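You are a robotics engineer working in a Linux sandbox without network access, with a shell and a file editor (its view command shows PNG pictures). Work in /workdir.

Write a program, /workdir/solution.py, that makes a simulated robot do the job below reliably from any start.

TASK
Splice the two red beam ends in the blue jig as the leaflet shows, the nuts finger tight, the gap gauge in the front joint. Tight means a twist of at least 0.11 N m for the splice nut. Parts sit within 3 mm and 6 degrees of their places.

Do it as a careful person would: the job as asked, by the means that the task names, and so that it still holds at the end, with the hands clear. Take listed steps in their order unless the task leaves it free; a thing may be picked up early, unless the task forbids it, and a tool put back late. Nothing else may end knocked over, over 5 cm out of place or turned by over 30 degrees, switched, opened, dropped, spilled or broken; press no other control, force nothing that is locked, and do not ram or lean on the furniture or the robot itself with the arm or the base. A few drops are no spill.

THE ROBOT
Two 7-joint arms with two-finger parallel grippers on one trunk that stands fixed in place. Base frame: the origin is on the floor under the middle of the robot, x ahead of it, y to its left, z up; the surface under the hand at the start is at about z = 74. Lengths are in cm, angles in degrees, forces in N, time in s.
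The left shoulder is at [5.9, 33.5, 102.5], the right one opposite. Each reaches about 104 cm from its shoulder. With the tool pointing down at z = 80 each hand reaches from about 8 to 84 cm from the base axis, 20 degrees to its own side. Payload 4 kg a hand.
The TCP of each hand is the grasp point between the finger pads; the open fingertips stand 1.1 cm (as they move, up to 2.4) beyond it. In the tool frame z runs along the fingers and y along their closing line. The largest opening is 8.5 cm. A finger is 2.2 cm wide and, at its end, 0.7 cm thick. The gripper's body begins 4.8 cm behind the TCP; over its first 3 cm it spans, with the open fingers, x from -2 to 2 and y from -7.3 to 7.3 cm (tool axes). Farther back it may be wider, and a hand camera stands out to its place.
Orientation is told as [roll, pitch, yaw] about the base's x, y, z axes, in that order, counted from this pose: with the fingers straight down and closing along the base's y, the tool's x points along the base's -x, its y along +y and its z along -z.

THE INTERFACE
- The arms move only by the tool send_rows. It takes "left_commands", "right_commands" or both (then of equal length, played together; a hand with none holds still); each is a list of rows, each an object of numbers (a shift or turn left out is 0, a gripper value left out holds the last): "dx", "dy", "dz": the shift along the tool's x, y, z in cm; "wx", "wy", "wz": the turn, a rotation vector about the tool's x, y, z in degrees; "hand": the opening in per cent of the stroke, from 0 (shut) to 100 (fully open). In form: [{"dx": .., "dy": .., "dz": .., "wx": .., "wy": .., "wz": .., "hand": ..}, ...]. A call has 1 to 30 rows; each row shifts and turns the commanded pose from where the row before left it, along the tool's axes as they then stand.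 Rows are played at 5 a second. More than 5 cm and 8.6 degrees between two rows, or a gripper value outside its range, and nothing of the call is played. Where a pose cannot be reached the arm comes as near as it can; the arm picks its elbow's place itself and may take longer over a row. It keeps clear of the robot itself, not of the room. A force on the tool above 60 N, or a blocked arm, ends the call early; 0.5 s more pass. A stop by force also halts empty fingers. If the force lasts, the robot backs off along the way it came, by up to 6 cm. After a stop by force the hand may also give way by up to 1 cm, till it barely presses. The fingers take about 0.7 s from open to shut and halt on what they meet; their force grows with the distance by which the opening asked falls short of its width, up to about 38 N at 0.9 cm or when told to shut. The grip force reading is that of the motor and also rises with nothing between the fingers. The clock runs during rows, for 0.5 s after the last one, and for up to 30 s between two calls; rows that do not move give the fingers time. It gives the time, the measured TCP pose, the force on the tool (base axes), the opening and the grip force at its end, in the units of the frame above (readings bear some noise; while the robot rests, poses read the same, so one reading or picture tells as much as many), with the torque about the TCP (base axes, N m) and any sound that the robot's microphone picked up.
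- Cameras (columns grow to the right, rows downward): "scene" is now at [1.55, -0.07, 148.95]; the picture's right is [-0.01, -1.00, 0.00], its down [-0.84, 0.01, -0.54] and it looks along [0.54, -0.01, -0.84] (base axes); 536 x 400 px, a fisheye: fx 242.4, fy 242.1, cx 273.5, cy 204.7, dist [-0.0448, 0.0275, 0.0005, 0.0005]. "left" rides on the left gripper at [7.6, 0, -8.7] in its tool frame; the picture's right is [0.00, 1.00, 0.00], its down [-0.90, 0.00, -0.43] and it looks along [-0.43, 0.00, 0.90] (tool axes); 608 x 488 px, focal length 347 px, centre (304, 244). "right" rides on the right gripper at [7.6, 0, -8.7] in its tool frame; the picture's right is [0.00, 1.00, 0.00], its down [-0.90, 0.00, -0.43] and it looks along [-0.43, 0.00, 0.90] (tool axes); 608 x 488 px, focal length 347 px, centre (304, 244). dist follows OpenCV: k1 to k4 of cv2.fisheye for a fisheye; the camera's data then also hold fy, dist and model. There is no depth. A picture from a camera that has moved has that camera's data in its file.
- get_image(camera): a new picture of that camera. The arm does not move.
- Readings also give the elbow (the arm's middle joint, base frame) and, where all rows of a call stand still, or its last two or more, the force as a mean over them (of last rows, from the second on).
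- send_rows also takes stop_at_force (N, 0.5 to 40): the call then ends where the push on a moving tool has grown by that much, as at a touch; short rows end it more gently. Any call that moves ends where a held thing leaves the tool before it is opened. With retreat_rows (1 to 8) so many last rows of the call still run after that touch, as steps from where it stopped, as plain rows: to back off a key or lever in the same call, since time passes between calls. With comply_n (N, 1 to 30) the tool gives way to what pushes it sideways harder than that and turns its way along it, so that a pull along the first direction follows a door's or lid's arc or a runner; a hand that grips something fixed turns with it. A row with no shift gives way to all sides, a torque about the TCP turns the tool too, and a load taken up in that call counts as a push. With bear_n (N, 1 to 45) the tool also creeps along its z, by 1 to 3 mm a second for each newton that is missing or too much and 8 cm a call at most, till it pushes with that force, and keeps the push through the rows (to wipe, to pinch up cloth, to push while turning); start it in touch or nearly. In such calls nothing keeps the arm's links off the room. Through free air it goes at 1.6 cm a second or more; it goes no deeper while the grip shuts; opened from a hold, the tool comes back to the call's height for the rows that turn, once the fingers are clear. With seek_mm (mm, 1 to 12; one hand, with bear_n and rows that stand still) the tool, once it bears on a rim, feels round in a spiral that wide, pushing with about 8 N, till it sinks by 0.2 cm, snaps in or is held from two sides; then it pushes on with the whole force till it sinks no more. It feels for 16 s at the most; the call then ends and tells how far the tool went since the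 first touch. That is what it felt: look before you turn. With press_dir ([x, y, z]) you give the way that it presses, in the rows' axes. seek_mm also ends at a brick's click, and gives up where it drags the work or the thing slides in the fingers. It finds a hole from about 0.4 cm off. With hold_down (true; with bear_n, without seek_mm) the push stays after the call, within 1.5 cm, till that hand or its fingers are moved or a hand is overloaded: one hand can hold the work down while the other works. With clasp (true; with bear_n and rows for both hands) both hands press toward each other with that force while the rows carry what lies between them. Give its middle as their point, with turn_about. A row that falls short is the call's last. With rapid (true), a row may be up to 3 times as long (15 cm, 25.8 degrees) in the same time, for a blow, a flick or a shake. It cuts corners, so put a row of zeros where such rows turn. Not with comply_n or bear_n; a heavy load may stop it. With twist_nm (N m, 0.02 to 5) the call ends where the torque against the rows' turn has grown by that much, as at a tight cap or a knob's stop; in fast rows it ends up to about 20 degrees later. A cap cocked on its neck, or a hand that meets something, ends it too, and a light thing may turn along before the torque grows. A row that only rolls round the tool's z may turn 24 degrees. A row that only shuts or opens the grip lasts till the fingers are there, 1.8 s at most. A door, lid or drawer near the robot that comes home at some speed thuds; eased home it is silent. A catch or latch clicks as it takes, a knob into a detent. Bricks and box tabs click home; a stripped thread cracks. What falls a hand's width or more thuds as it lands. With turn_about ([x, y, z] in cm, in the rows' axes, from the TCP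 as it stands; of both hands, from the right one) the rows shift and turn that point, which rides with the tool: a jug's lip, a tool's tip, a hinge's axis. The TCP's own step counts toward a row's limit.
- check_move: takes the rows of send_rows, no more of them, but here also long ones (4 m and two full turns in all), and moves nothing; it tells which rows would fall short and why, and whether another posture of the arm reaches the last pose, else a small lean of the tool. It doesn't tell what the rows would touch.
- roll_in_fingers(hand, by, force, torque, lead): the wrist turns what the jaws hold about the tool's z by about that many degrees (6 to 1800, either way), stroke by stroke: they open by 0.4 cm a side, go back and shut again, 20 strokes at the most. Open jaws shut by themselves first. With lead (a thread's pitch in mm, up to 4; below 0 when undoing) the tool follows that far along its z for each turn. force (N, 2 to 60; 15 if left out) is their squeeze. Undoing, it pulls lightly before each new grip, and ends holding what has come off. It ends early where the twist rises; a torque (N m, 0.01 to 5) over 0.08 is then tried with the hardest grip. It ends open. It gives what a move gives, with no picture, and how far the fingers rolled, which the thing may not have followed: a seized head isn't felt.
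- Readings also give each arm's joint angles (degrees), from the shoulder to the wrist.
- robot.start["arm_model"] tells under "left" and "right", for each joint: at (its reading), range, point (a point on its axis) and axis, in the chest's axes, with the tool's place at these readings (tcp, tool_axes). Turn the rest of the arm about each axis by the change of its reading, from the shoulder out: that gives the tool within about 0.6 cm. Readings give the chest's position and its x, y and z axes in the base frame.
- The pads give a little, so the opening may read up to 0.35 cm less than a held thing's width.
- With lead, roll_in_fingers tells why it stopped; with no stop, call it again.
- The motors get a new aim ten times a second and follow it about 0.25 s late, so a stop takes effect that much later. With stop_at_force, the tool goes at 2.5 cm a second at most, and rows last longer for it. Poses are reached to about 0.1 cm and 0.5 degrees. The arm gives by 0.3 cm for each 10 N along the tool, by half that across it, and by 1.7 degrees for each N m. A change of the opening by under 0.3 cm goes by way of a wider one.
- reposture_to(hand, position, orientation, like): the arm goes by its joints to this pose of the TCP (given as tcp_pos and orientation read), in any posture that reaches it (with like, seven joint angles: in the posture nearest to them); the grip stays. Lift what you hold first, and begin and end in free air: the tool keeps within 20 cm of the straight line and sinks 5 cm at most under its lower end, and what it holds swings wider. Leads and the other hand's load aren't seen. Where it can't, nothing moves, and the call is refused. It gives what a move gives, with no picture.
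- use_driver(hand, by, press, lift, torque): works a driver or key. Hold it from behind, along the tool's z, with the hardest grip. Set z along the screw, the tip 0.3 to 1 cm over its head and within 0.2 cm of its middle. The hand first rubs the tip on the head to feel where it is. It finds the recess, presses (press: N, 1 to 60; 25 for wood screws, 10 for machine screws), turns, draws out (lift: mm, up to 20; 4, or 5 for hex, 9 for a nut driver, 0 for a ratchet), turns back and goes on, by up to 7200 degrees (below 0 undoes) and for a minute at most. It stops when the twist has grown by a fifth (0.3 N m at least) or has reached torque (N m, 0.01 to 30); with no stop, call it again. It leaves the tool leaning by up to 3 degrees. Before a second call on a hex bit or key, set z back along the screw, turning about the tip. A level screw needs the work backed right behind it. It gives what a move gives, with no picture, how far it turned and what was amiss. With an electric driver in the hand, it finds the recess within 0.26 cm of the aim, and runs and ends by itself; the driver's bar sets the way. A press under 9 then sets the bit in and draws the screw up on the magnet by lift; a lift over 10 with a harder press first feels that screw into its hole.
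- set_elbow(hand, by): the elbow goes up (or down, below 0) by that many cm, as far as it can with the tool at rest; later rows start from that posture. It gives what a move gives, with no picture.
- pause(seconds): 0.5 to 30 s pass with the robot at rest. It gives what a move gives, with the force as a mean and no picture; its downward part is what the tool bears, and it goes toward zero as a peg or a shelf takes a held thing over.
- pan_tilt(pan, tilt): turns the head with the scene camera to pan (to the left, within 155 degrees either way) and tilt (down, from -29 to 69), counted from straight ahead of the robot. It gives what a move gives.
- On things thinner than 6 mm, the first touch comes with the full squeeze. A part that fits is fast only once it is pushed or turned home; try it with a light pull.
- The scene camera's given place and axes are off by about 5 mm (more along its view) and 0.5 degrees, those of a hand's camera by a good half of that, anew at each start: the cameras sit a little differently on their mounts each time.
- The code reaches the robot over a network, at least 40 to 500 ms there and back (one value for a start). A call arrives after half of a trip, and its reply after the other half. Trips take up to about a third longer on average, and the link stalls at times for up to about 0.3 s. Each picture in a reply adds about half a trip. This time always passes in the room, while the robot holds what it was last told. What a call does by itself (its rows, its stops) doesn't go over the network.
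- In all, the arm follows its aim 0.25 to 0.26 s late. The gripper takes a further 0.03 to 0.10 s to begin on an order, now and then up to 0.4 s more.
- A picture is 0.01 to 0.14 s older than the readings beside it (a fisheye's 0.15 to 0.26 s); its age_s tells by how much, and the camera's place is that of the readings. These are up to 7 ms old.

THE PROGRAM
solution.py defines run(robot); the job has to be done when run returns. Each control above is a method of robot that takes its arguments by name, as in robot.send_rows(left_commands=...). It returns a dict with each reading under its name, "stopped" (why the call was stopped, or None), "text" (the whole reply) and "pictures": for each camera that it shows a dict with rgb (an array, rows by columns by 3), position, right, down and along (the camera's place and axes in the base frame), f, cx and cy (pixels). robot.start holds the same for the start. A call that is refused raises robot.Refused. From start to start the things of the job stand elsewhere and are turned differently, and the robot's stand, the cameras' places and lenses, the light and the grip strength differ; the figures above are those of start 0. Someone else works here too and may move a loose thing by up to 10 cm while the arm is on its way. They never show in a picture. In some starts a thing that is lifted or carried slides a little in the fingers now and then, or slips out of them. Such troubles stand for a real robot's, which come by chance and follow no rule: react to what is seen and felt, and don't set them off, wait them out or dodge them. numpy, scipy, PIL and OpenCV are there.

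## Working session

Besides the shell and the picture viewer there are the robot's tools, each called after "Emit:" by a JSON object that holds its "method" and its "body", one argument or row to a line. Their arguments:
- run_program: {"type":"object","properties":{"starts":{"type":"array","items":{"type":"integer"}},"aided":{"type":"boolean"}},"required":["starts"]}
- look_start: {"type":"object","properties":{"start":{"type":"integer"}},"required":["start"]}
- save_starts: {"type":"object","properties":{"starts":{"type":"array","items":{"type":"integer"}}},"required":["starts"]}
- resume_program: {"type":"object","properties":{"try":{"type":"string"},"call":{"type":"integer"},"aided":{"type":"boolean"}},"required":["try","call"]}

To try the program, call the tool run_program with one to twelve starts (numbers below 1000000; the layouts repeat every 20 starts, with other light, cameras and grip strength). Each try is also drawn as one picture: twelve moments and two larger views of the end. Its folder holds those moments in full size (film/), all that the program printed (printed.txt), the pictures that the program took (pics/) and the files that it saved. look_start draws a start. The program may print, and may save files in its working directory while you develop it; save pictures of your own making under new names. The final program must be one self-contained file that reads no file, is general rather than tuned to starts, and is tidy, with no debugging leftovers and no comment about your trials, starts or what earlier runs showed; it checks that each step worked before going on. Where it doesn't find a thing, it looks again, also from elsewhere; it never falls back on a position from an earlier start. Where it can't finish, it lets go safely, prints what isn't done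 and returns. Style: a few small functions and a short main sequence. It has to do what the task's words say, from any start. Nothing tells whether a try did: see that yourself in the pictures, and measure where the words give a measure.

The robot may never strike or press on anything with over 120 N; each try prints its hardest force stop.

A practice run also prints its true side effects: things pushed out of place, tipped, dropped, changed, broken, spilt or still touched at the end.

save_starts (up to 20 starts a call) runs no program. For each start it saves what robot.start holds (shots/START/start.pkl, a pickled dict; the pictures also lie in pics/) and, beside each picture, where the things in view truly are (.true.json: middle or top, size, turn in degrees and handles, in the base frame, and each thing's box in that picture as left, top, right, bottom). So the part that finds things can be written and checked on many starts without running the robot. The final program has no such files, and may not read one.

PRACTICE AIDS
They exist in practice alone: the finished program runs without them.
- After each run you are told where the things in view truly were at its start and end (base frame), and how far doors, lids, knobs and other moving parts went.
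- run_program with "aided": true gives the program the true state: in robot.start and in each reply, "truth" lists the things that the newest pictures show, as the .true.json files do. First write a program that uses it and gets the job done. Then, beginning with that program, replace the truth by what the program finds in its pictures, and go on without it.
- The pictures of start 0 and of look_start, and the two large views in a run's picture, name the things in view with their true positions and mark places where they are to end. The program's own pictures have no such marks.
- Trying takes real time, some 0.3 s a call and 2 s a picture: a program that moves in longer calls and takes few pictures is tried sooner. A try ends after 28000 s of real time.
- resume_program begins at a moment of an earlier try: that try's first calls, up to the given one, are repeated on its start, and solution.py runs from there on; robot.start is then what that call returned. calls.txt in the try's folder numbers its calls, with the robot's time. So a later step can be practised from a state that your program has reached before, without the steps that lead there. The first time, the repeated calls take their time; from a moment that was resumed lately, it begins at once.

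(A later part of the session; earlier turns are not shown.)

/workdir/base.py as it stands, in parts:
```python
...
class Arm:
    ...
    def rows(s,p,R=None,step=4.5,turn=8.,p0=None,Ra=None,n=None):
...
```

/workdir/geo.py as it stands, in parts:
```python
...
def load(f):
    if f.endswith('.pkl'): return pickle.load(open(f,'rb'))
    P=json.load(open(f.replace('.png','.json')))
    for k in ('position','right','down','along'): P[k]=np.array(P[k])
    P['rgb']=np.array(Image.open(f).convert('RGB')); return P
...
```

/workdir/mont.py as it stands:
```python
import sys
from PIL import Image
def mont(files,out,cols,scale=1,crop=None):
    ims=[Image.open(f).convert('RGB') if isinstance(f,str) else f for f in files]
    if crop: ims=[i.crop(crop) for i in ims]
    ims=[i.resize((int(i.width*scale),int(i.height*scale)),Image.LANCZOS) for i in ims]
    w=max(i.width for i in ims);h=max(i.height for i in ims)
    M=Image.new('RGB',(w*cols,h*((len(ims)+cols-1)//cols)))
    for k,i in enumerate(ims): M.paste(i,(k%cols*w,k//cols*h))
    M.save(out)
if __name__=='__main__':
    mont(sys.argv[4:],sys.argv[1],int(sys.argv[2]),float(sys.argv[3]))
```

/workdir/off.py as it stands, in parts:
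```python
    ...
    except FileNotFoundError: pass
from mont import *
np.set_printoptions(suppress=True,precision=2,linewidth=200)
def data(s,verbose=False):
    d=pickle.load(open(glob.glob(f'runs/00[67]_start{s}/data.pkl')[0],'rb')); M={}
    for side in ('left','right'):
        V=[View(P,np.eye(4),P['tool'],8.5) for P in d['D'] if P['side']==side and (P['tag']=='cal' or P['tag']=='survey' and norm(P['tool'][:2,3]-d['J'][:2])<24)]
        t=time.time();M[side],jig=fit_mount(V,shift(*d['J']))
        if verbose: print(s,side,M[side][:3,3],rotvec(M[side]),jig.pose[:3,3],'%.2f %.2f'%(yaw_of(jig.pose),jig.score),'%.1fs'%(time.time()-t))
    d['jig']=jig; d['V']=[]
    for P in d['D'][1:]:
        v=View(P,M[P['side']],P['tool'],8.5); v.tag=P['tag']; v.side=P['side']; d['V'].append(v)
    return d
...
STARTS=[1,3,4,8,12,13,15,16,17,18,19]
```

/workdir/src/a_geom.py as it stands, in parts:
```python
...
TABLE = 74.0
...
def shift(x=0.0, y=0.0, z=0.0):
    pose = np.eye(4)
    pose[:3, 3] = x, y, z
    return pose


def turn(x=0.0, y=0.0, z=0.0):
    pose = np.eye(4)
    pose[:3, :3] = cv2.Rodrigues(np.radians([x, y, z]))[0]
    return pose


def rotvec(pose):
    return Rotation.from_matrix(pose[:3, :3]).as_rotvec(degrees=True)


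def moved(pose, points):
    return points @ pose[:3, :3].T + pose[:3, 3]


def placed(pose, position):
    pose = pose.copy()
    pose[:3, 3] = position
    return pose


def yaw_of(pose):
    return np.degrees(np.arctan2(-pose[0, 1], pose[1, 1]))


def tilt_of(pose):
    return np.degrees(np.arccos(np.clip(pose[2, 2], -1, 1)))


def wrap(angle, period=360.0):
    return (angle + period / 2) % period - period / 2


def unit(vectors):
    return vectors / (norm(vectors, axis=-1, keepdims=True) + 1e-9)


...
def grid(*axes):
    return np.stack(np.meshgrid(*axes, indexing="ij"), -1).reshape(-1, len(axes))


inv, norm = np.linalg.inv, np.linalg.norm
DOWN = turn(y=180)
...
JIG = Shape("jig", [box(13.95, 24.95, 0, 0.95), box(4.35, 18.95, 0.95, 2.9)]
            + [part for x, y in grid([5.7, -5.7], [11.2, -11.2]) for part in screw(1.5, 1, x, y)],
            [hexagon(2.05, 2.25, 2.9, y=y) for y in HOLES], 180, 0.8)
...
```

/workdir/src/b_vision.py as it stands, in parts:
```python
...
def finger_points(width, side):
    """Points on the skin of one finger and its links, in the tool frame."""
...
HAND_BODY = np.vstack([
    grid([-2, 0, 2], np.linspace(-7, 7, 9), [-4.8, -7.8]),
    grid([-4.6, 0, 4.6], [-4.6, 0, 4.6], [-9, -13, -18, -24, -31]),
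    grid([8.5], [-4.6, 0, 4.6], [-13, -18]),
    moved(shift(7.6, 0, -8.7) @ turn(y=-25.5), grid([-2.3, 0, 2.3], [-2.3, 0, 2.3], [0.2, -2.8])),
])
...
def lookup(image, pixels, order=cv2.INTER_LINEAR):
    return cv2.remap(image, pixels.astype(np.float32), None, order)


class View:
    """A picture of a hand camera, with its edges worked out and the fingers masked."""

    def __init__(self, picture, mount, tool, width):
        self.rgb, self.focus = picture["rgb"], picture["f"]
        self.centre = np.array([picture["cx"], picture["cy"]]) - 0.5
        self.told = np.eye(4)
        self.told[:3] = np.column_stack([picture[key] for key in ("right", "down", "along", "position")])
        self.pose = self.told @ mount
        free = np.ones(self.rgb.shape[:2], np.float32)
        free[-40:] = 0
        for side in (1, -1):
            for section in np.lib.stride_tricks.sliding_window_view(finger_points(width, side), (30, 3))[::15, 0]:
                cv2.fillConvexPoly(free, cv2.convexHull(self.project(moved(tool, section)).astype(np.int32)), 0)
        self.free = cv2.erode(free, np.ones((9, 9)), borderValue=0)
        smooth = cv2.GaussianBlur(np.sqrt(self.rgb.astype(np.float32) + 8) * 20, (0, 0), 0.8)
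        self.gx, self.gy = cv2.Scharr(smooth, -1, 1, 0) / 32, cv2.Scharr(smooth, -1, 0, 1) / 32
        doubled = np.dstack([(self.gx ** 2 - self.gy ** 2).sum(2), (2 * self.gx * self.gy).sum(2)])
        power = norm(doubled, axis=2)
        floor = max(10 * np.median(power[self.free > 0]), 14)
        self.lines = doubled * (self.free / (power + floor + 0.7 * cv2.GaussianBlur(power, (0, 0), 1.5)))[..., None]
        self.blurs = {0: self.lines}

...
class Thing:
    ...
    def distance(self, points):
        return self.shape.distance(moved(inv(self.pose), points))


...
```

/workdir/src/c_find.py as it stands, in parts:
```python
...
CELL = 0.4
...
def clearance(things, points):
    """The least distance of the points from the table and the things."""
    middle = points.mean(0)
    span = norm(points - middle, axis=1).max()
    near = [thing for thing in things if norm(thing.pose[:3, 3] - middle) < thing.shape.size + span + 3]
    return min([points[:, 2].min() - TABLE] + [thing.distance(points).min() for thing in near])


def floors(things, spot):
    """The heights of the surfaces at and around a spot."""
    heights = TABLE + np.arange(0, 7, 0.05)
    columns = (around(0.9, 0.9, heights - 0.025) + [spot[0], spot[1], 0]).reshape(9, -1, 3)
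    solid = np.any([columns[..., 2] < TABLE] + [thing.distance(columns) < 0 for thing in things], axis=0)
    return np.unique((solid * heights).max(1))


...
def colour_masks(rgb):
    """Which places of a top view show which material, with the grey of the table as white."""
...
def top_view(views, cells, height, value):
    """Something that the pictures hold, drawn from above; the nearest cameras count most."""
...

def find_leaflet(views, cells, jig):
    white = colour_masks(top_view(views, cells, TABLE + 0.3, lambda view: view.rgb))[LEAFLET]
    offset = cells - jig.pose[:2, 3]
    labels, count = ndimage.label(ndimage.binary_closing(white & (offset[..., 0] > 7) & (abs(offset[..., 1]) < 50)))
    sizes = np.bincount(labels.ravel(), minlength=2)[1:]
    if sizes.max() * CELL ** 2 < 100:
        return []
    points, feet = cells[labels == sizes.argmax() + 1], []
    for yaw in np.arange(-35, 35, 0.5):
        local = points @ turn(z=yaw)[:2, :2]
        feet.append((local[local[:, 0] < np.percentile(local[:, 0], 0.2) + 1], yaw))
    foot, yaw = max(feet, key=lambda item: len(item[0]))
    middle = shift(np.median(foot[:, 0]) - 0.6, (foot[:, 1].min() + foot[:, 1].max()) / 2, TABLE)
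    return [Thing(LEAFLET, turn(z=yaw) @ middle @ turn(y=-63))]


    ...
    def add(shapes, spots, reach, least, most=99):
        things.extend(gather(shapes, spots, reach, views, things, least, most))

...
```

View /workdir/start0/pics/000_scene.png

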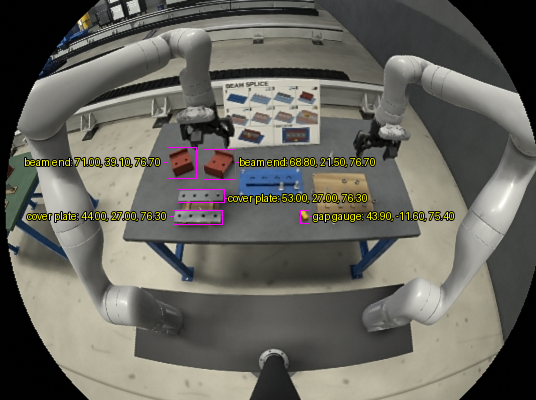

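```bash
cd /workdir && ls runs/007_start13/pics tmp; cat runs/007_start13/printed.txt | cut -c1-200; cat tab.py; cat shots/0/pics/*scene*.true.json | head -c 2500
```

```text
runs/007_start13/pics:
000_left.json
000_left.png
000_right.json
000_right.png
000_scene.json
000_scene.png
006_scene.json
006_scene.png
008_left.json
008_left.png
011_left.json
011_left.png
013_left.json
013_left.png
015_left.json
015_left.png
018_left.json
018_left.png
020_left.json
020_left.png
023_left.json
023_left.png
025_left.json
025_left.png
028_left.json
028_left.png
033_right.json
033_right.png
035_right.json
035_right.png
038_right.json
038_right.png
040_right.json
040_right.png
043_right.json
043_right.png
045_right.json
045_right.png
047_right.json
047_right.png
050_right.json
050_right.png
052_right.json
052_right.png
054_right.json
054_right.png
057_right.json
057_right.png
059_right.json
059_right.png
061_right.json
061_right.png
064_right.json
064_right.png
066_right.json
066_right.png
069_right.json
069_right.png
071_right.json
071_right.png
074_right.json
074_right.png

tmp:
a.png
b.png
park 2.7 [-28.7, 15.0, -0.6, 93.9, -0.1, 71.0, 118.2]
park 5.1 [-29.2, 15.1, -1.4, 93.8, 0.3, 71.1, 117.7]
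left 10.5 [38. 25. 96.] 26 err 0.20 0.4 [ 41.  57. 140.] [-6.2, 10.8, -23.4, 113.3, 5.0, 57.3, 134.8]
left 12.9 [38. 47. 96.] 63 err 0.03 0.3 [ 43.  58. 140.] [-29.2, 11.7, -5.9, 110.5, 1.0, 57.8, 139.7]
left 14.9 [56. 47. 96.] 55 err 0.20 0.3 [ 57.  69. 140.] [-20.4, 33.0, -8.5, 77.9, 5.2, 69.5, 136.3]
left 17.1 [56. 25. 96.] 31 err 0.17 0.2 [ 56.  68. 140.] [-0.8, 31.6, -16.2, 81.0, 9.1, 68.5, 133.0]
left 19.1 [48.  9. 96.] 12 err 0.08 0.4 [ 54.  66. 138.] [15.6, 29.8, -21.9, 85.3, 11.3, 67.4, 128.3]
left 21.8 [48.  9. 87.] 67 err 0.10 0.4 [51. 52. 83.] [24.8, 34.7, -7.5, 93.4, 5.6, 52.3, 78.5]
left 24.6 [48.  9. 96.] 127 err 0.07 0.4 [54. 66. 23.] [34.6, 27.6, 7.9, 86.7, -4.3, 65.8, 26.6]
left 27.6 [48.  9. 87.] -168 err 0.18 0.1 [ 51.  52. -42.] [44.7, 35.2, 23.6, 94.4, -16.4, 54.0, -27.5]
left 30.7 [48.  9. 94.] -103 err 0.15 0.3 [  54.   63. -107.] [56.6, 33.2, 43.0, 89.3, -23.9, 66.9, -85.8]
park 41.9 [-26.8, 15.0, 1.7, 93.8, -0.6, 71.1, 118.4]
right 47.3 [48.  1. 94.] 111 err 0.09 0.4 [ 59.  69. 108.] [45.5, 36.4, 12.0, 75.4, -7.6, 69.1, -101.8]
right 50.4 [48.  1. 87.] 176 err 0.12 0.3 [56. 59. 43.] [36.5, 40.5, -4.2, 81.1, 3.2, 58.5, -45.6]
right 53.4 [48.  1. 96.] -119 err 0.11 0.7 [ 60.  72. -22.] [27.1, 36.5, -21.3, 73.8, 13.2, 71.4, 12.7]
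right 56.2 [48.  1. 87.] -59 err 0.09 0.7 [ 56.  59. -82.] [20.7, 45.5, -33.6, 79.9, 26.1, 63.0, 62.1]
right 58.9 [48.  1. 96.] -4 err 0.17 0.6 [  60.   72. -137.] [14.6, 43.5, -49.2, 72.6, 32.6, 77.6, 114.0]
right 60.7 [37.  7. 96.] 17 err 0.09 0.1 [  56.   68. -145.] [23.0, 41.5, -54.5, 79.8, 33.9, 75.7, 118.5]
right 63.0 [ 37. -13.  96.] -2 err 0.27 0.3 [  44.   59. -145.] [-11.0, 23.9, -59.2, 106.2, 22.7, 63.0, 121.2]
right 65.2 [ 37. -35.  96.] -38 err 0.12 0.2 [  40.   57. -145.] [-48.5, 12.1, -51.7, 115.5, 11.3, 57.4, 133.0]
right 67.0 [ 47. -25.  96.] -24 err 0.09 0.3 [  49.   61. -145.] [-23.3, 28.2, -50.4, 97.6, 23.7, 65.5, 122.8]
right 68.8 [ 57. -37.  96.] -39 err 0.07 0.1 [  57.   69. -145.] [-28.3, 37.8, -42.4, 79.1, 25.6, 72.8, 125.4]
right 71.2 [ 57. -15.  96.] -15 err 0.17 0.4 [  60.   72. -145.] [-3.4, 43.3, -46.6, 71.7, 31.0, 77.6, 123.1]
right 73.2 [56.  5. 96.] 2 err 0.09 0.3 [  68.   84. -145.] [22.4, 54.6, -45.4, 46.7, 35.6, 88.8, 128.6]
right 75.0 [60.7  1.1 82.8] 2 err 0.12 0.3 [  66.   69. -150.] [16.0, 63.8, -44.2, 53.9, 40.0, 75.0, 130.6]
right 78.3 [60.7  1.1 82.8] -68 err 0.08 0.3 [ 66.  69. -80.] [20.8, 60.6, -29.9, 53.7, 27.4, 71.6, 66.0]
right 81.5 [ 41.4 -35.6  83. ] -34 err 0.28 0.4 [  37.   33. -150.] [-36.8, 34.5, -45.2, 119.6, 37.5, 40.7, 113.6]
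right 84.7 [ 41.4 -35.6  83. ] -104 err 0.16 0.3 [ 37.  33. -80.] [-23.5, 28.7, -25.5, 120.5, 21.3, 35.2, 59.6]
right 89.7 [31.6 11.2 83.9] 30 err 0.12 0.2 [  53.   51. -150.] [30.6, 52.6, -54.3, 88.4, 46.3, 63.5, 113.9]
right 92.7 [31.6 11.2 83.9] -40 err 0.10 0.2 [ 53.  51. -80.] [37.3, 46.4, -38.8, 88.6, 32.7, 57.0, 54.2]
real 77.24694752693176 1797946891.4506054
                                                                                                                                                                                                        
import json,pickle,numpy as np
for s in range(20):
    T=json.load(open(f'shots/{s}/pics/000_scene.true.json'))['things']
    d=pickle.load(open(f'shots/{s}/start.pkl','rb'))
    print('==',s,'f',d['pictures']['left']['f'],d['pictures']['right']['f'],d['pictures']['left']['rgb'].shape[:2],'chest',d['chest position'][2])
    for n in ['splice bolt','splice washer','splice nut','cover plate','beam end','gap gauge']:
        print(' ',n[-6:],' | '.join('%.0f %.0f %.1f y%d'%(*t['centre'],t['yaw'])+(' T%d'%t['tilt'] if t['tilt'] else '') for t in T if t['name']==n))
{"time_s": 0.0, "things": [{"name": "splice bolt", "centre": [56.4, -4.1, 76.9], "size": [1.9, 2.2, 3.8], "yaw": 151.0, "tilt": 0, "foot_top_z": [75.0, 78.8]}, {"name": "splice washer", "centre": [55.8, -22.2, 74.9], "size": [2.4, 2.3, 0.2], "yaw": -76.0, "tilt": 0, "foot_top_z": [74.8, 75.0]}, {"name": "splice bolt", "centre": [41.8, -22.8, 75.9], "size": [1.9, 2.2, 3.8], "yaw": 109.0, "tilt": 0, "foot_top_z": [74.0, 77.8]}, {"name": "splice washer", "centre": [48.7, -26.0, 75.7], "size": [2.4, 2.3, 0.2], "yaw": -90.0, "tilt": 0, "foot_top_z": [75.6, 75.8]}, {"name": "splice bolt", "centre": [74.1, -26.6, 75.9], "size": [1.9, 2.2, 3.8], "yaw": 39.0, "tilt":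 0, "foot_top_z": [74.0, 77.8]}, {"name": "splice washer", "centre": [55.2, -29.8, 74.9], "size": [2.4, 2.3, 0.2], "yaw": -60.0, "tilt": 0, "foot_top_z": [74.8, 75.0]}, {"name": "splice bolt", "centre": [56.9, -9.9, 76.9], "size": [1.9, 2.2, 3.8], "yaw": 75.0, "tilt": 0, "foot_top_z": [75.0, 78.8]}, {"name": "splice washer", "centre": [48.7, -36.0, 75.7], "size": [2.4, 2.3, 0.2], "yaw": -90.0, "tilt": 0, "foot_top_z": [75.6, 75.8]}, {"name": "cover plate", "centre": [44.0, 27.0, 76.3], "size": [18.4, 5.0, 0.6], "yaw": -90.0, "tilt": 0, "foot_top_z": [76.0, 76.6], "box": [173, 210, 222, 224]}, {"name": "beam end", "centre": [71.0, 39.1, 76.7], "size": [9.0, 10.0, 5.5], "yaw": -65.0, "tilt": 0, "foot_top_z": [74.0, 79.5], "box": [167, 147, 196, 178]}, {"name": "cover plate", "centre": [53.0, 27.0, 76.3], "size": [18.4, 5.0, 0.6], "yaw": -90.0, "tilt": 0, "foot_top_z": [76.0, 76.6], "box": [177, 189, 224, 202]}, {"name": "beam end", "centre": [68.8, 21.5, 76.7], "size": [9.0, 10.0, 5.5], "yaw": -113.0, "tilt": 0, "foot_top_z": [74.0, 79.5], "box": [203, 149, 235, 179]}, {"name": "gap gauge", "centre": [43.9, -11.6, 75.4], "size": [3.2, 1.7, 2.8], "yaw": -155.0, "tilt": 0, "foot_top_z": [74.0, 76.8], "box": [300, 210, 309, 223]}, {"name": "splice nut", "centre": [54.7, -16.4, 75.0], "size": [1.9, 2.2, 1.0], "yaw": 159.0, "tilt": 37, "foot_top_z": [73.7, 76.2]}, {"name": "splice nut", "centre": [60.1, -30.0, 75.3], "size": [1.9, 2.2, 1.0], "yaw": -98.0, "tilt": 0, "foot_top_z": [74.8, 75.8]}, {"name": "splice nut", "centre": [59.7, -35.5, 75.3], "size": [1.9, 2.2, 1.0], "yaw": -68.0, "tilt": 0, "foot_top_z": [74.8, 75.8]}]}
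```

```bash
cd /workdir && P=runs/007_start13/pics; python mont.py tmp/a.png 3 0.9 $P/008_left.png $P/020_left.png $P/047_right.png $P/061_right.png $P/064_right.png $P/071_right.png
```

```text
(no output)
```

View /workdir/tmp/a.png

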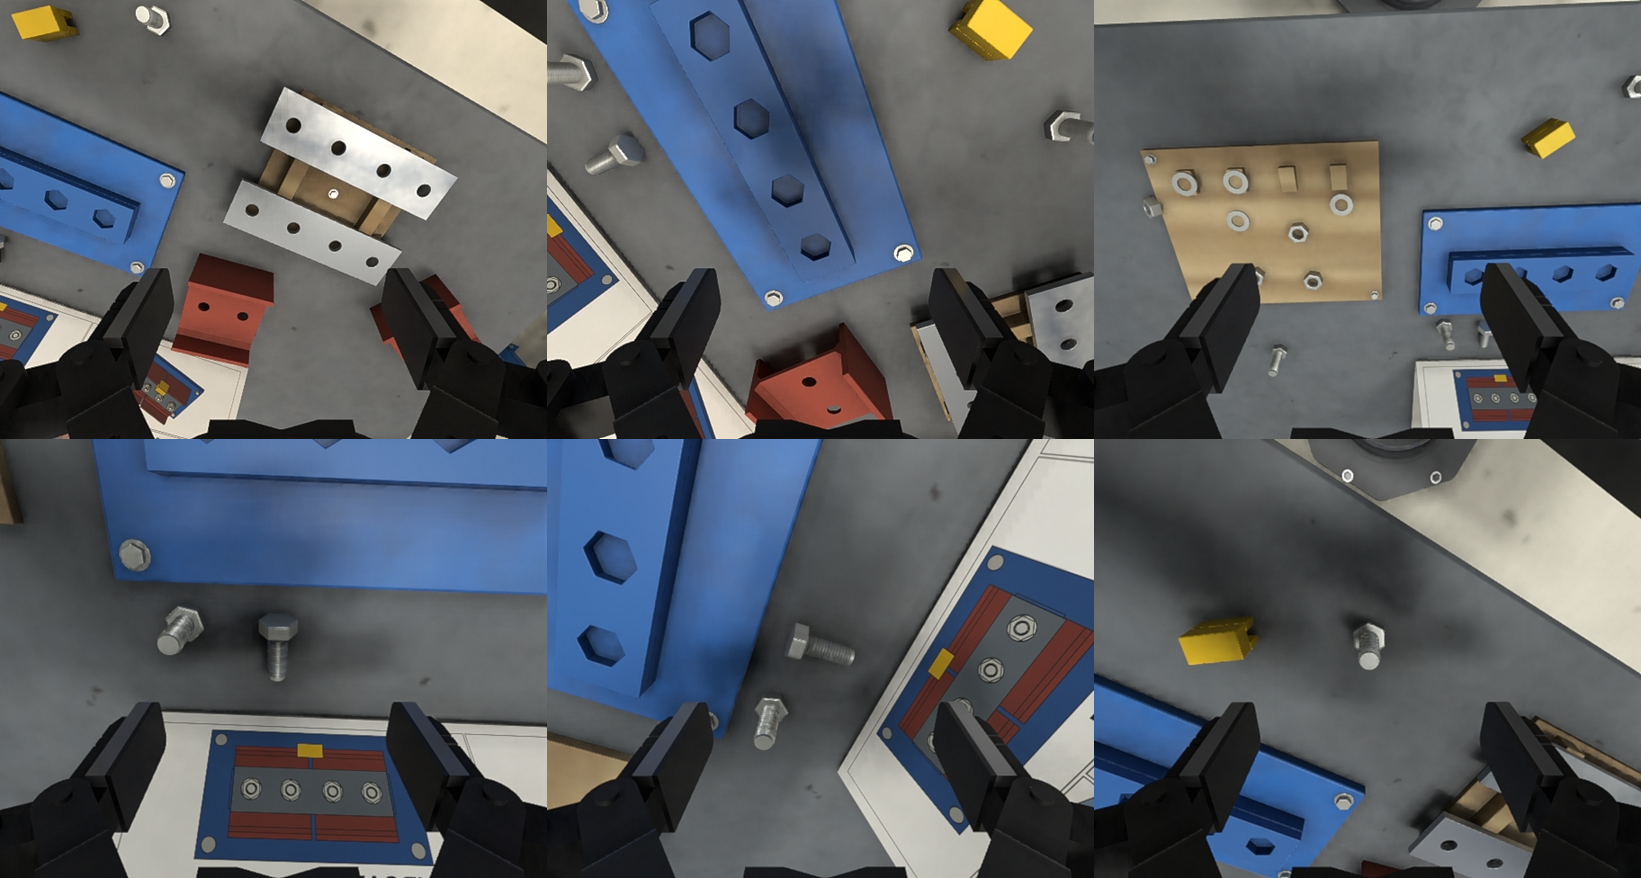

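```bash
cd /workdir && head -12 runs/007_start13/calls.txt | cut -c1-220; grep -n -i "check_move" runs/00[345]_start0/calls.txt | head -3 | cut -c1-200; python - <<'E'
import json,pickle,numpy as np
for s in range(20):
    T=json.load(open(f'shots/{s}/pics/000_scene.true.json'))['things']
    d=pickle.load(open(f'shots/{s}/start.pkl','rb'))
    pl=[t['centre'] for t in T if t['name']=='cover plate']
    print(s,max(p[0] for p in pl)+7,round(pl[0][1])-27,d['left_tcp_pos'],d['right_tcp_pos'],d['chest position'])
print({k:(v if k!='rgb' else v.shape) for k,v in d['pictures']['scene'].items()})
print(d['arm_model']['left'])
E
```

```text
1 2.7 s reposture_to
2 5.1 s reposture_to
3 6.4 s pan_tilt
4 7.5 s pause
5 7.6 s get_image
6 10.5 s send_rows
7 10.7 s get_image
8 12.9 s send_rows
9 13.0 s get_image
10 14.9 s send_rows
11 15.0 s get_image
12 17.1 s send_rows
runs/005_start0/calls.txt:3:3 13.8 s check_move
runs/005_start0/calls.txt:4:4 13.9 s check_move
0 60.0 0 [51.59, 17.03, 103.93] [51.25, -31.81, 99.51] [0.0, -0.0, 102.48]
1 55.0 -5 [53.48, 9.51, 101.89] [53.41, -41.6, 102.57] [-0.01, 0.0, 102.47]
2 60.0 5 [50.07, 21.16, 100.22] [50.4, -20.32, 99.83] [-0.0, -0.0, 102.49]
3 55.0 5 [51.98, 15.87, 103.73] [46.66, -27.88, 100.88] [-0.0, 0.02, 102.47]
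4 50.0 -10 [52.82, 12.73, 102.97] [43.18, -33.04, 107.28] [0.01, -0.0, 102.47]
5 60.0 5 [50.27, 20.61, 103.3] [49.81, -21.74, 101.19] [0.0, 0.0, 102.48]
6 55.0 -5 [51.53, 17.29, 98.77] [43.69, -32.31, 108.22] [-0.02, -0.01, 102.48]
7 60.0 -5 [45.87, 3.34, 98.55] [48.41, -39.94, 99.98] [0.01, 0.01, 102.49]
8 50.0 0 [52.44, 14.2, 101.67] [48.41, -24.67, 102.41] [-0.0, 0.01, 102.48]
9 50.0 5 [50.44, 20.28, 103.45] [48.63, -24.29, 102.79] [-0.01, -0.0, 102.47]
10 60.0 -5 [37.54, 2.34, 101.27] [52.19, -45.2, 103.66] [-0.0, 0.01, 102.48]
11 60.0 10 [47.9, 25.66, 107.72] [43.6, -14.64, 106.6] [-0.0, 0.01, 102.48]
12 65.0 5 [44.14, 12.92, 105.49] [46.83, -27.58, 106.47] [-0.01, -0.01, 102.48]
13 50.0 5 [47.85, 25.74, 104.04] [44.64, -11.02, 105.01] [0.02, 0.01, 102.48]
14 60.0 0 [52.49, 14.04, 100.51] [44.97, -30.55, 105.68] [0.01, 0.0, 102.48]
15 65.2 -10 [44.59, 11.18, 105.14] [45.3, -30.05, 106.72] [0.01, -0.01, 102.5]
16 65.0 5 [42.54, 17.49, 109.07] [45.76, -29.33, 102.83] [0.01, 0.0, 102.48]
17 55.0 0 [45.62, 5.63, 99.78] [46.4, -28.32, 104.06] [0.01, 0.01, 102.48]
18 60.0 10 [41.72, 19.32, 108.77] [44.18, -12.76, 105.69] [0.02, 0.0, 102.49]
19 65.0 -10 [37.64, 0.95, 103.76] [48.28, -49.96, 103.24] [-0.0, -0.01, 102.48]
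{'position': array([  3.25,   0.33, 151.17]), 'right': array([ 0.0373, -0.9993,  0.    ]), 'down': array([-0.6508, -0.0243, -0.7589]), 'along': array([ 0.7583,  0.0283, -0.6512]), 'f': 242.4, 'cx': 273.5, 'cy': 204.7, 'fy': 242.1, 'dist': array([-0.0448,  0.0275,  0.0005,  0.0005]), 'model': 'fisheye', 'age_s': 0.191, 'rgb': (400, 536, 3)}
{'at': [42.46, 20.16, -3.96, 83.27, 1.43, 76.53, 133.46], 'range': [[-175.0, 175.0], [-126.0, 126.0], [-175.0, 175.0], [2.0, 145.0], [-175.0, 175.0], [-117.0, 117.0], [-175.0, 175.0]], 'point': [[6.0, 33.0, -12.84], [6.36, 33.4, 0.0], [12.14, 28.97, 19.75], [17.03, 23.63, 39.51], [30.53, 8.48, 34.7], [37.61, 1.0, 32.25], [37.62, 0.97, 15.5]], 'axis': [[0.0, 0.0, -1.0], [0.6751, 0.7377, 0.0], [0.2543, -0.2327, 0.9387], [0.7213, 0.6922, -0.0238], [0.6696, -0.7057, -0.2316], [0.7255, 0.6882, 0.0005], [0.0013, -0.0007, -1.0]], 'slides': [False, False, False, False, False, False, False], 'tcp': [37.64, 0.96, 1.3], 'tool_axes': [[-1.0, -0.0005, -0.0013], [-0.0005, 1.0, -0.0007], [0.0013, -0.0007, -1.0]]}
```

```bash
cd /workdir && cat > src/d_arm.py <<'E'


# ---------------------------------------------------------------- an arm

class Trouble(Exception):
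    """Something did not go as planned."""


class Arm:
    """One arm with its camera; load is the thing in its fingers, in the tool frame."""

    def __init__(self, robot, side):
        self.robot, self.side, self.load = robot, side, None
        self.shoulder = np.add(robot.start["chest position"], robot.start["arm_model"][side]["point"][1])
        self.sign = np.sign(self.shoulder[1])
        self.rest = shift(42, 52 * self.sign, 102) @ turn(z=90 * self.sign) @ DOWN
        self.mount, self.bias = np.eye(4), np.eye(4)
        self.read(robot.start)

    def read(self, reply):
        told = shift(*reply[self.side + "_tcp_pos"])
        told[:3, :3] = Rotation.from_euler("xyz", reply[self.side + "_orientation"], degrees=True).as_matrix()
        self.pose = self.bias @ told @ DOWN
        self.width = reply[self.side + "_gripper_width"]
        self.force = np.array(reply[self.side + "_contact_force"])
        return reply

    def call(self, control, **arguments):
        return self.read(getattr(self.robot, control)(hand=self.side, **arguments))

    def send(self, rows, **options):
        """Plays the rows; gives the reason if they were stopped."""
        for first in range(0, len(rows), 30):
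            reply = self.read(self.robot.send_rows(**{self.side + "_commands": rows[first:first + 30]}, **options))
            if reply["stopped"]:
                return reply["stopped"]
        return None

    def follow(self, poses, **options):
        steps = [inv(a) @ b for a, b in zip([self.pose] + poses, poses)]
        return self.send([dict(zip(("dx", "dy", "dz", "wx", "wy", "wz"), map(float, [*step[:3, 3], *rotvec(step)])))
                          for step in steps], **options)

    def grip(self, width):
        self.send([{"hand": float(np.clip(width / 8.5 * 100, 0, 100))}, {}])

    def look(self):
        return View(self.robot.get_image(camera=self.side)["pictures"][self.side], self)

    def posture(self, pose):
        """With the elbow up: the distance from shoulder to wrist, the wrist's bend and its roll."""
        reach = pose[:3, 3] - 31 * pose[:3, 2] - self.shoulder
        span = norm(reach)
        along = min((span ** 2 + 42.1 ** 2 - 31.4 ** 2) / (2 * span), 42.1)
        up = unit(np.cross(reach, np.cross([0, 0, 1], reach)))
        forearm = unit(reach * (1 - along / span) - up * np.sqrt(42.1 ** 2 - along ** 2)) @ pose[:3, :3]
        return span, np.degrees(np.arccos(forearm[2])), np.degrees(np.arctan2(-forearm[1], forearm[0]))

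    def reaches(self, pose):
        span, bend, roll = self.posture(pose)
        return 28 < span < 70.5 and 15 < bend < 108 and abs(roll) < 150

    def path(self, start, end, step=4.0):
        """Poses from start to end, turning the way that keeps the wrist within its range."""
        def parts(pose):
            lean = unit(np.cross([0, 0, -1], pose[:3, 2])) * (180 - tilt_of(pose))
            return np.r_[pose[:3, 3], lean, yaw_of(turn(*-lean) @ pose)]
        a, b = parts(start), parts(end)
        rolled = self.posture(start)[2] - self.posture(end)[2]
        b[6] = a[6] + rolled + wrap(b[6] - a[6] - rolled)
        count = int(np.ceil(max(norm((b - a)[:3]), norm((b - a)[3:]) / 1.75) / step - 1e-6))
        return [shift(*s[:3]) @ turn(*s[3:6]) @ turn(z=s[6]) @ DOWN for s in np.linspace(a, b, count + 1)[1:]]

    def room(self, things, poses, width=None):
        """The least distance of the hand and its load from the things, over all of the poses."""
        points = [HAND_BODY] + [finger_points(width or self.width, side) for side in (1, -1)]
        if self.load and not width:
            points.append(moved(self.load.pose, self.load.shape.points))
        return clearance(things, np.vstack([moved(pose, np.vstack(points)) for pose in poses]))

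    def travel(self, end, things):
        """Goes to a pose by the lowest way that is clear, if need be nearer to the robot."""
        def way(stops, step):
            return [pose for a, b in zip(stops, stops[1:]) for pose in self.path(a, b, step)] + [end]
        needed = min(2.5, self.room(things, [self.pose, end]) - 0.2)
        for rise, back in grid([0, 2, 4, 7, 11, 16], [0, 8, 16]):
            a, b = shift(z=rise) @ self.pose, shift(z=rise) @ end
            stops = [self.pose, a, shift(x=-back) @ a, shift(x=-back) @ b, b, end]
            if self.room(things, way(stops, 1.5)) >= needed:
                stopped = self.follow(way(stops, 3.0 if self.load else 4.0))
                if stopped:
                    raise Trouble(stopped)
                return
        raise Trouble("no clear way for the arm")

    def settle(self, pose):
        """Corrects the last fraction of a millimetre."""
        for _ in range(4):
            error = inv(self.pose) @ pose
            turned = norm(rotvec(error)) > 0.45
            if norm(error[:3, 3]) < 0.04 and not turned:
                break
            self.follow([pose if turned else placed(self.pose, pose[:3, 3])] * 2)

    def creep(self, pose, step, force):
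        """Goes straight to a pose in steps of this length, and tells whether it met something."""
        return bool(self.follow(self.path(self.pose, pose, step) + [pose], stop_at_force=force))

    def rise(self, height):
        end = shift(z=height) @ self.pose
        return self.follow(self.path(self.pose, end, 1.5) + [end])

    def park(self):
        self.call("reposture_to", position=self.rest[:3, 3].tolist(), orientation=[0, 0, float(yaw_of(self.rest))],
                  like=[-27, 15, 0, 97, 0, 68, 117])

    def heading(self, spot):
        return np.degrees(np.arctan2(spot[1] - self.shoulder[1], spot[0] - self.shoulder[0]))

    def look_from(self, spot, roll, height, things):
        """A picture from above a spot, leaning toward the shoulder as far as reach and room demand."""
        axis = unit(np.cross([0, 0, 1], self.shoulder - spot))
        for lean in range(0, 49, 8):
            pose = shift(*spot) @ turn(*axis * lean) @ turn(z=self.heading(spot) + 180 - roll) @ DOWN @ shift(z=-height)
            if self.reaches(pose) and self.room(things, [pose]) > 3:
                self.travel(pose, things)
                self.send([{}])
                return [self.look()]
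        return []
E
python - <<'E'
import re
p='/workdir/src/b_vision.py'; s=open(p).read()
s=s.replace('''    def __init__(self, picture, mount, tool, width):''','''    def __init__(self, picture, arm):''')
s=s.replace('''        self.told = np.eye(4)
        self.told[:3] = np.column_stack([picture[key] for key in ("right", "down", "along", "position")])
        self.pose = self.told @ mount
''','''        self.told = arm.bias @ camera_pose(picture)
        self.pose = self.told @ arm.mount
''')
s=s.replace('finger_points(width, side), (30, 3))','finger_points(arm.width, side), (30, 3))').replace('moved(tool, section)','moved(arm.pose, section)')
s=s.replace('''class View:''','''def camera_pose(picture):
    return np.vstack([np.column_stack([picture[key] for key in ("right", "down", "along", "position")]), [0, 0, 0, 1]])


class View:''')
open(p,'w').write(s)
p='/workdir/src/c_find.py'; s=open(p).read()
a=s.index('    middle = points.mean(0)'); b=s.index('\n\ndef floors')
s=s[:a]+'''    near = [(thing, points[norm(points - thing.pose[:3, 3], axis=1) < thing.shape.size + 4]) for thing in things]
    return min([points[:, 2].min() - TABLE] + [thing.distance(some).min() for thing, some in near if len(some)])
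'''+s[b:]
s=s.replace('''def find_leaflet(''','''def spot_jig(picture):
    """The rough pose of the jig, as the largest patch of blue that the head camera sees on the table."""
    cells = grid(np.arange(25, 95, CELL), np.arange(-50, 50, CELL)).reshape(-1, round(100 / CELL), 2)
    local = moved(inv(camera_pose(picture)), np.dstack([cells, np.full(cells.shape[:2], TABLE + 1)]))
    lens = np.array([[picture["f"], 0, picture["cx"]], [0, picture["fy"], picture["cy"]], [0, 0, 1]])
    pixels = cv2.fisheye.distortPoints(local[..., :2] / local[..., 2:], lens, np.array(picture["dist"], float))
    blue = colour_masks(lookup(picture["rgb"], pixels))[JIG]
    points = largest_patch(ndimage.binary_opening(ndimage.binary_fill_holes(blue), iterations=3), cells)
    if len(points) * CELL ** 2 < 200:
        return None
    middle, sides, yaw = cv2.minAreaRect(points.astype(np.float32))
    return shift(*middle, TABLE) @ turn(z=wrap(yaw + 90 * (sides[0] > sides[1]), 180))


def largest_patch(mask, cells):
    labels = ndimage.label(mask)[0]
    return cells[labels == np.bincount(labels.ravel(), minlength=2)[1:].argmax() + 1]


def find_leaflet(''')
a=s.index('    labels, count = ndimage.label(ndimage.binary_closing'); b=s.index('    for yaw in np.arange(-35')
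s=s[:a]+'''    points = largest_patch(ndimage.binary_closing(white & (offset[..., 0] > 7) & (abs(offset[..., 1]) < 50)), cells)
    if len(points) * CELL ** 2 < 100:
        return []
    feet = []
'''+s[b:]
open(p,'w').write(s)
p='/workdir/off.py'; s=open(p).read()
s=s.replace("View(P,np.eye(4),P['tool'],8.5)","View(P,NS(bias=np.eye(4),mount=np.eye(4),pose=P['tool'],width=8.5))").replace("View(P,M[P['side']],P['tool'],8.5)","View(P,NS(bias=np.eye(4),mount=M[P['side']],pose=P['tool'],width=8.5))").replace("from mont import *","from mont import *\nfrom types import SimpleNamespace as NS")
open(p,'w').write(s)
E
cat > t4.py <<'E'
from off import *
ims=[]
for s in STARTS:
    d=data(s); j=spot_jig(d['D'][0]); jig=d['jig']
    V=[v for v in d['V'] if v.tag in('survey','cal')]
    cells=grid(np.arange(-22,30,CELL),np.arange(-58,58,CELL)).reshape(130,-1,2)+jig.pose[:2,3]
    L=find_leaflet(V,cells,jig)[0]
    print(s,(j-jig.pose)[:2,3],'%.1f'%yaw_of(j),L.pose[:2,3],'%.0f'%yaw_of(L.pose),[(t['centre'],t['yaw'],t['size']) for t in d['truth'] if t['name']=='leaflet'])
    im=top_view(V,cells,TABLE+.3,lambda v:v.rgb).astype('uint8')
    p=(moved(L.pose,np.array([[0,-21,0],[0,21,0.]]))[:,:2]-cells[0,0])/CELL
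    cv2.line(im,tuple(p[0,::-1].astype(int)),tuple(p[1,::-1].astype(int)),(0,255,0),1)
    ims.append(Image.fromarray(im[::-1,::-1]))
mont(ims,'tmp/a.png',3,1.8)
E
export OMP_NUM_THREADS=1 OPENBLAS_NUM_THREADS=1; python t4.py
```

```text
1 [0.38 0.53] -0.0 [75.61 -7.59] -10 [([84.8, -9.2, 87.3], -100.0, [42.0, 19.3, 26.5])]
3 [-0.28 -0.1 ] -0.0 [71.28  2.3 ] -0 [([80.6, 5.9, 87.3], -90.0, [42.0, 19.3, 26.5])]
4 [ 0.55 -0.32] -0.0 [ 67.25 -17.98] -10 []
8 [ 0.06 -0.15] -0.0 [71.28  1.25] -8 []
12 [0.67 1.62] -0.0 [87.23  9.22] -4 [([96.6, 8.4, 87.3], -93.0, [42.0, 19.3, 26.5])]
13 [-0.5   0.22] -0.0 [65.9  13.18] -0 [([75.3, 13.3, 87.3], -91.0, [42.0, 19.3, 26.5])]
15 [2.29 0.26] -0.0 [81.69 -7.25] -0 []
16 [ 0.77 -0.64] -0.0 [85.19 10.67] -2 [([94.7, 10.0, 87.3], -93.0, [42.0, 19.3, 26.5])]
17 [-0.33 -0.09] -0.0 [74.62  7.49] 0 [([84.2, 7.6, 87.3], -89.0, [42.0, 19.3, 26.5])]
18 [0.68 0.02] -0.0 [78.98  8.67] 6 []
19 [-0.31  0.98] -0.0 [76.21 -8.76] -2 []
```

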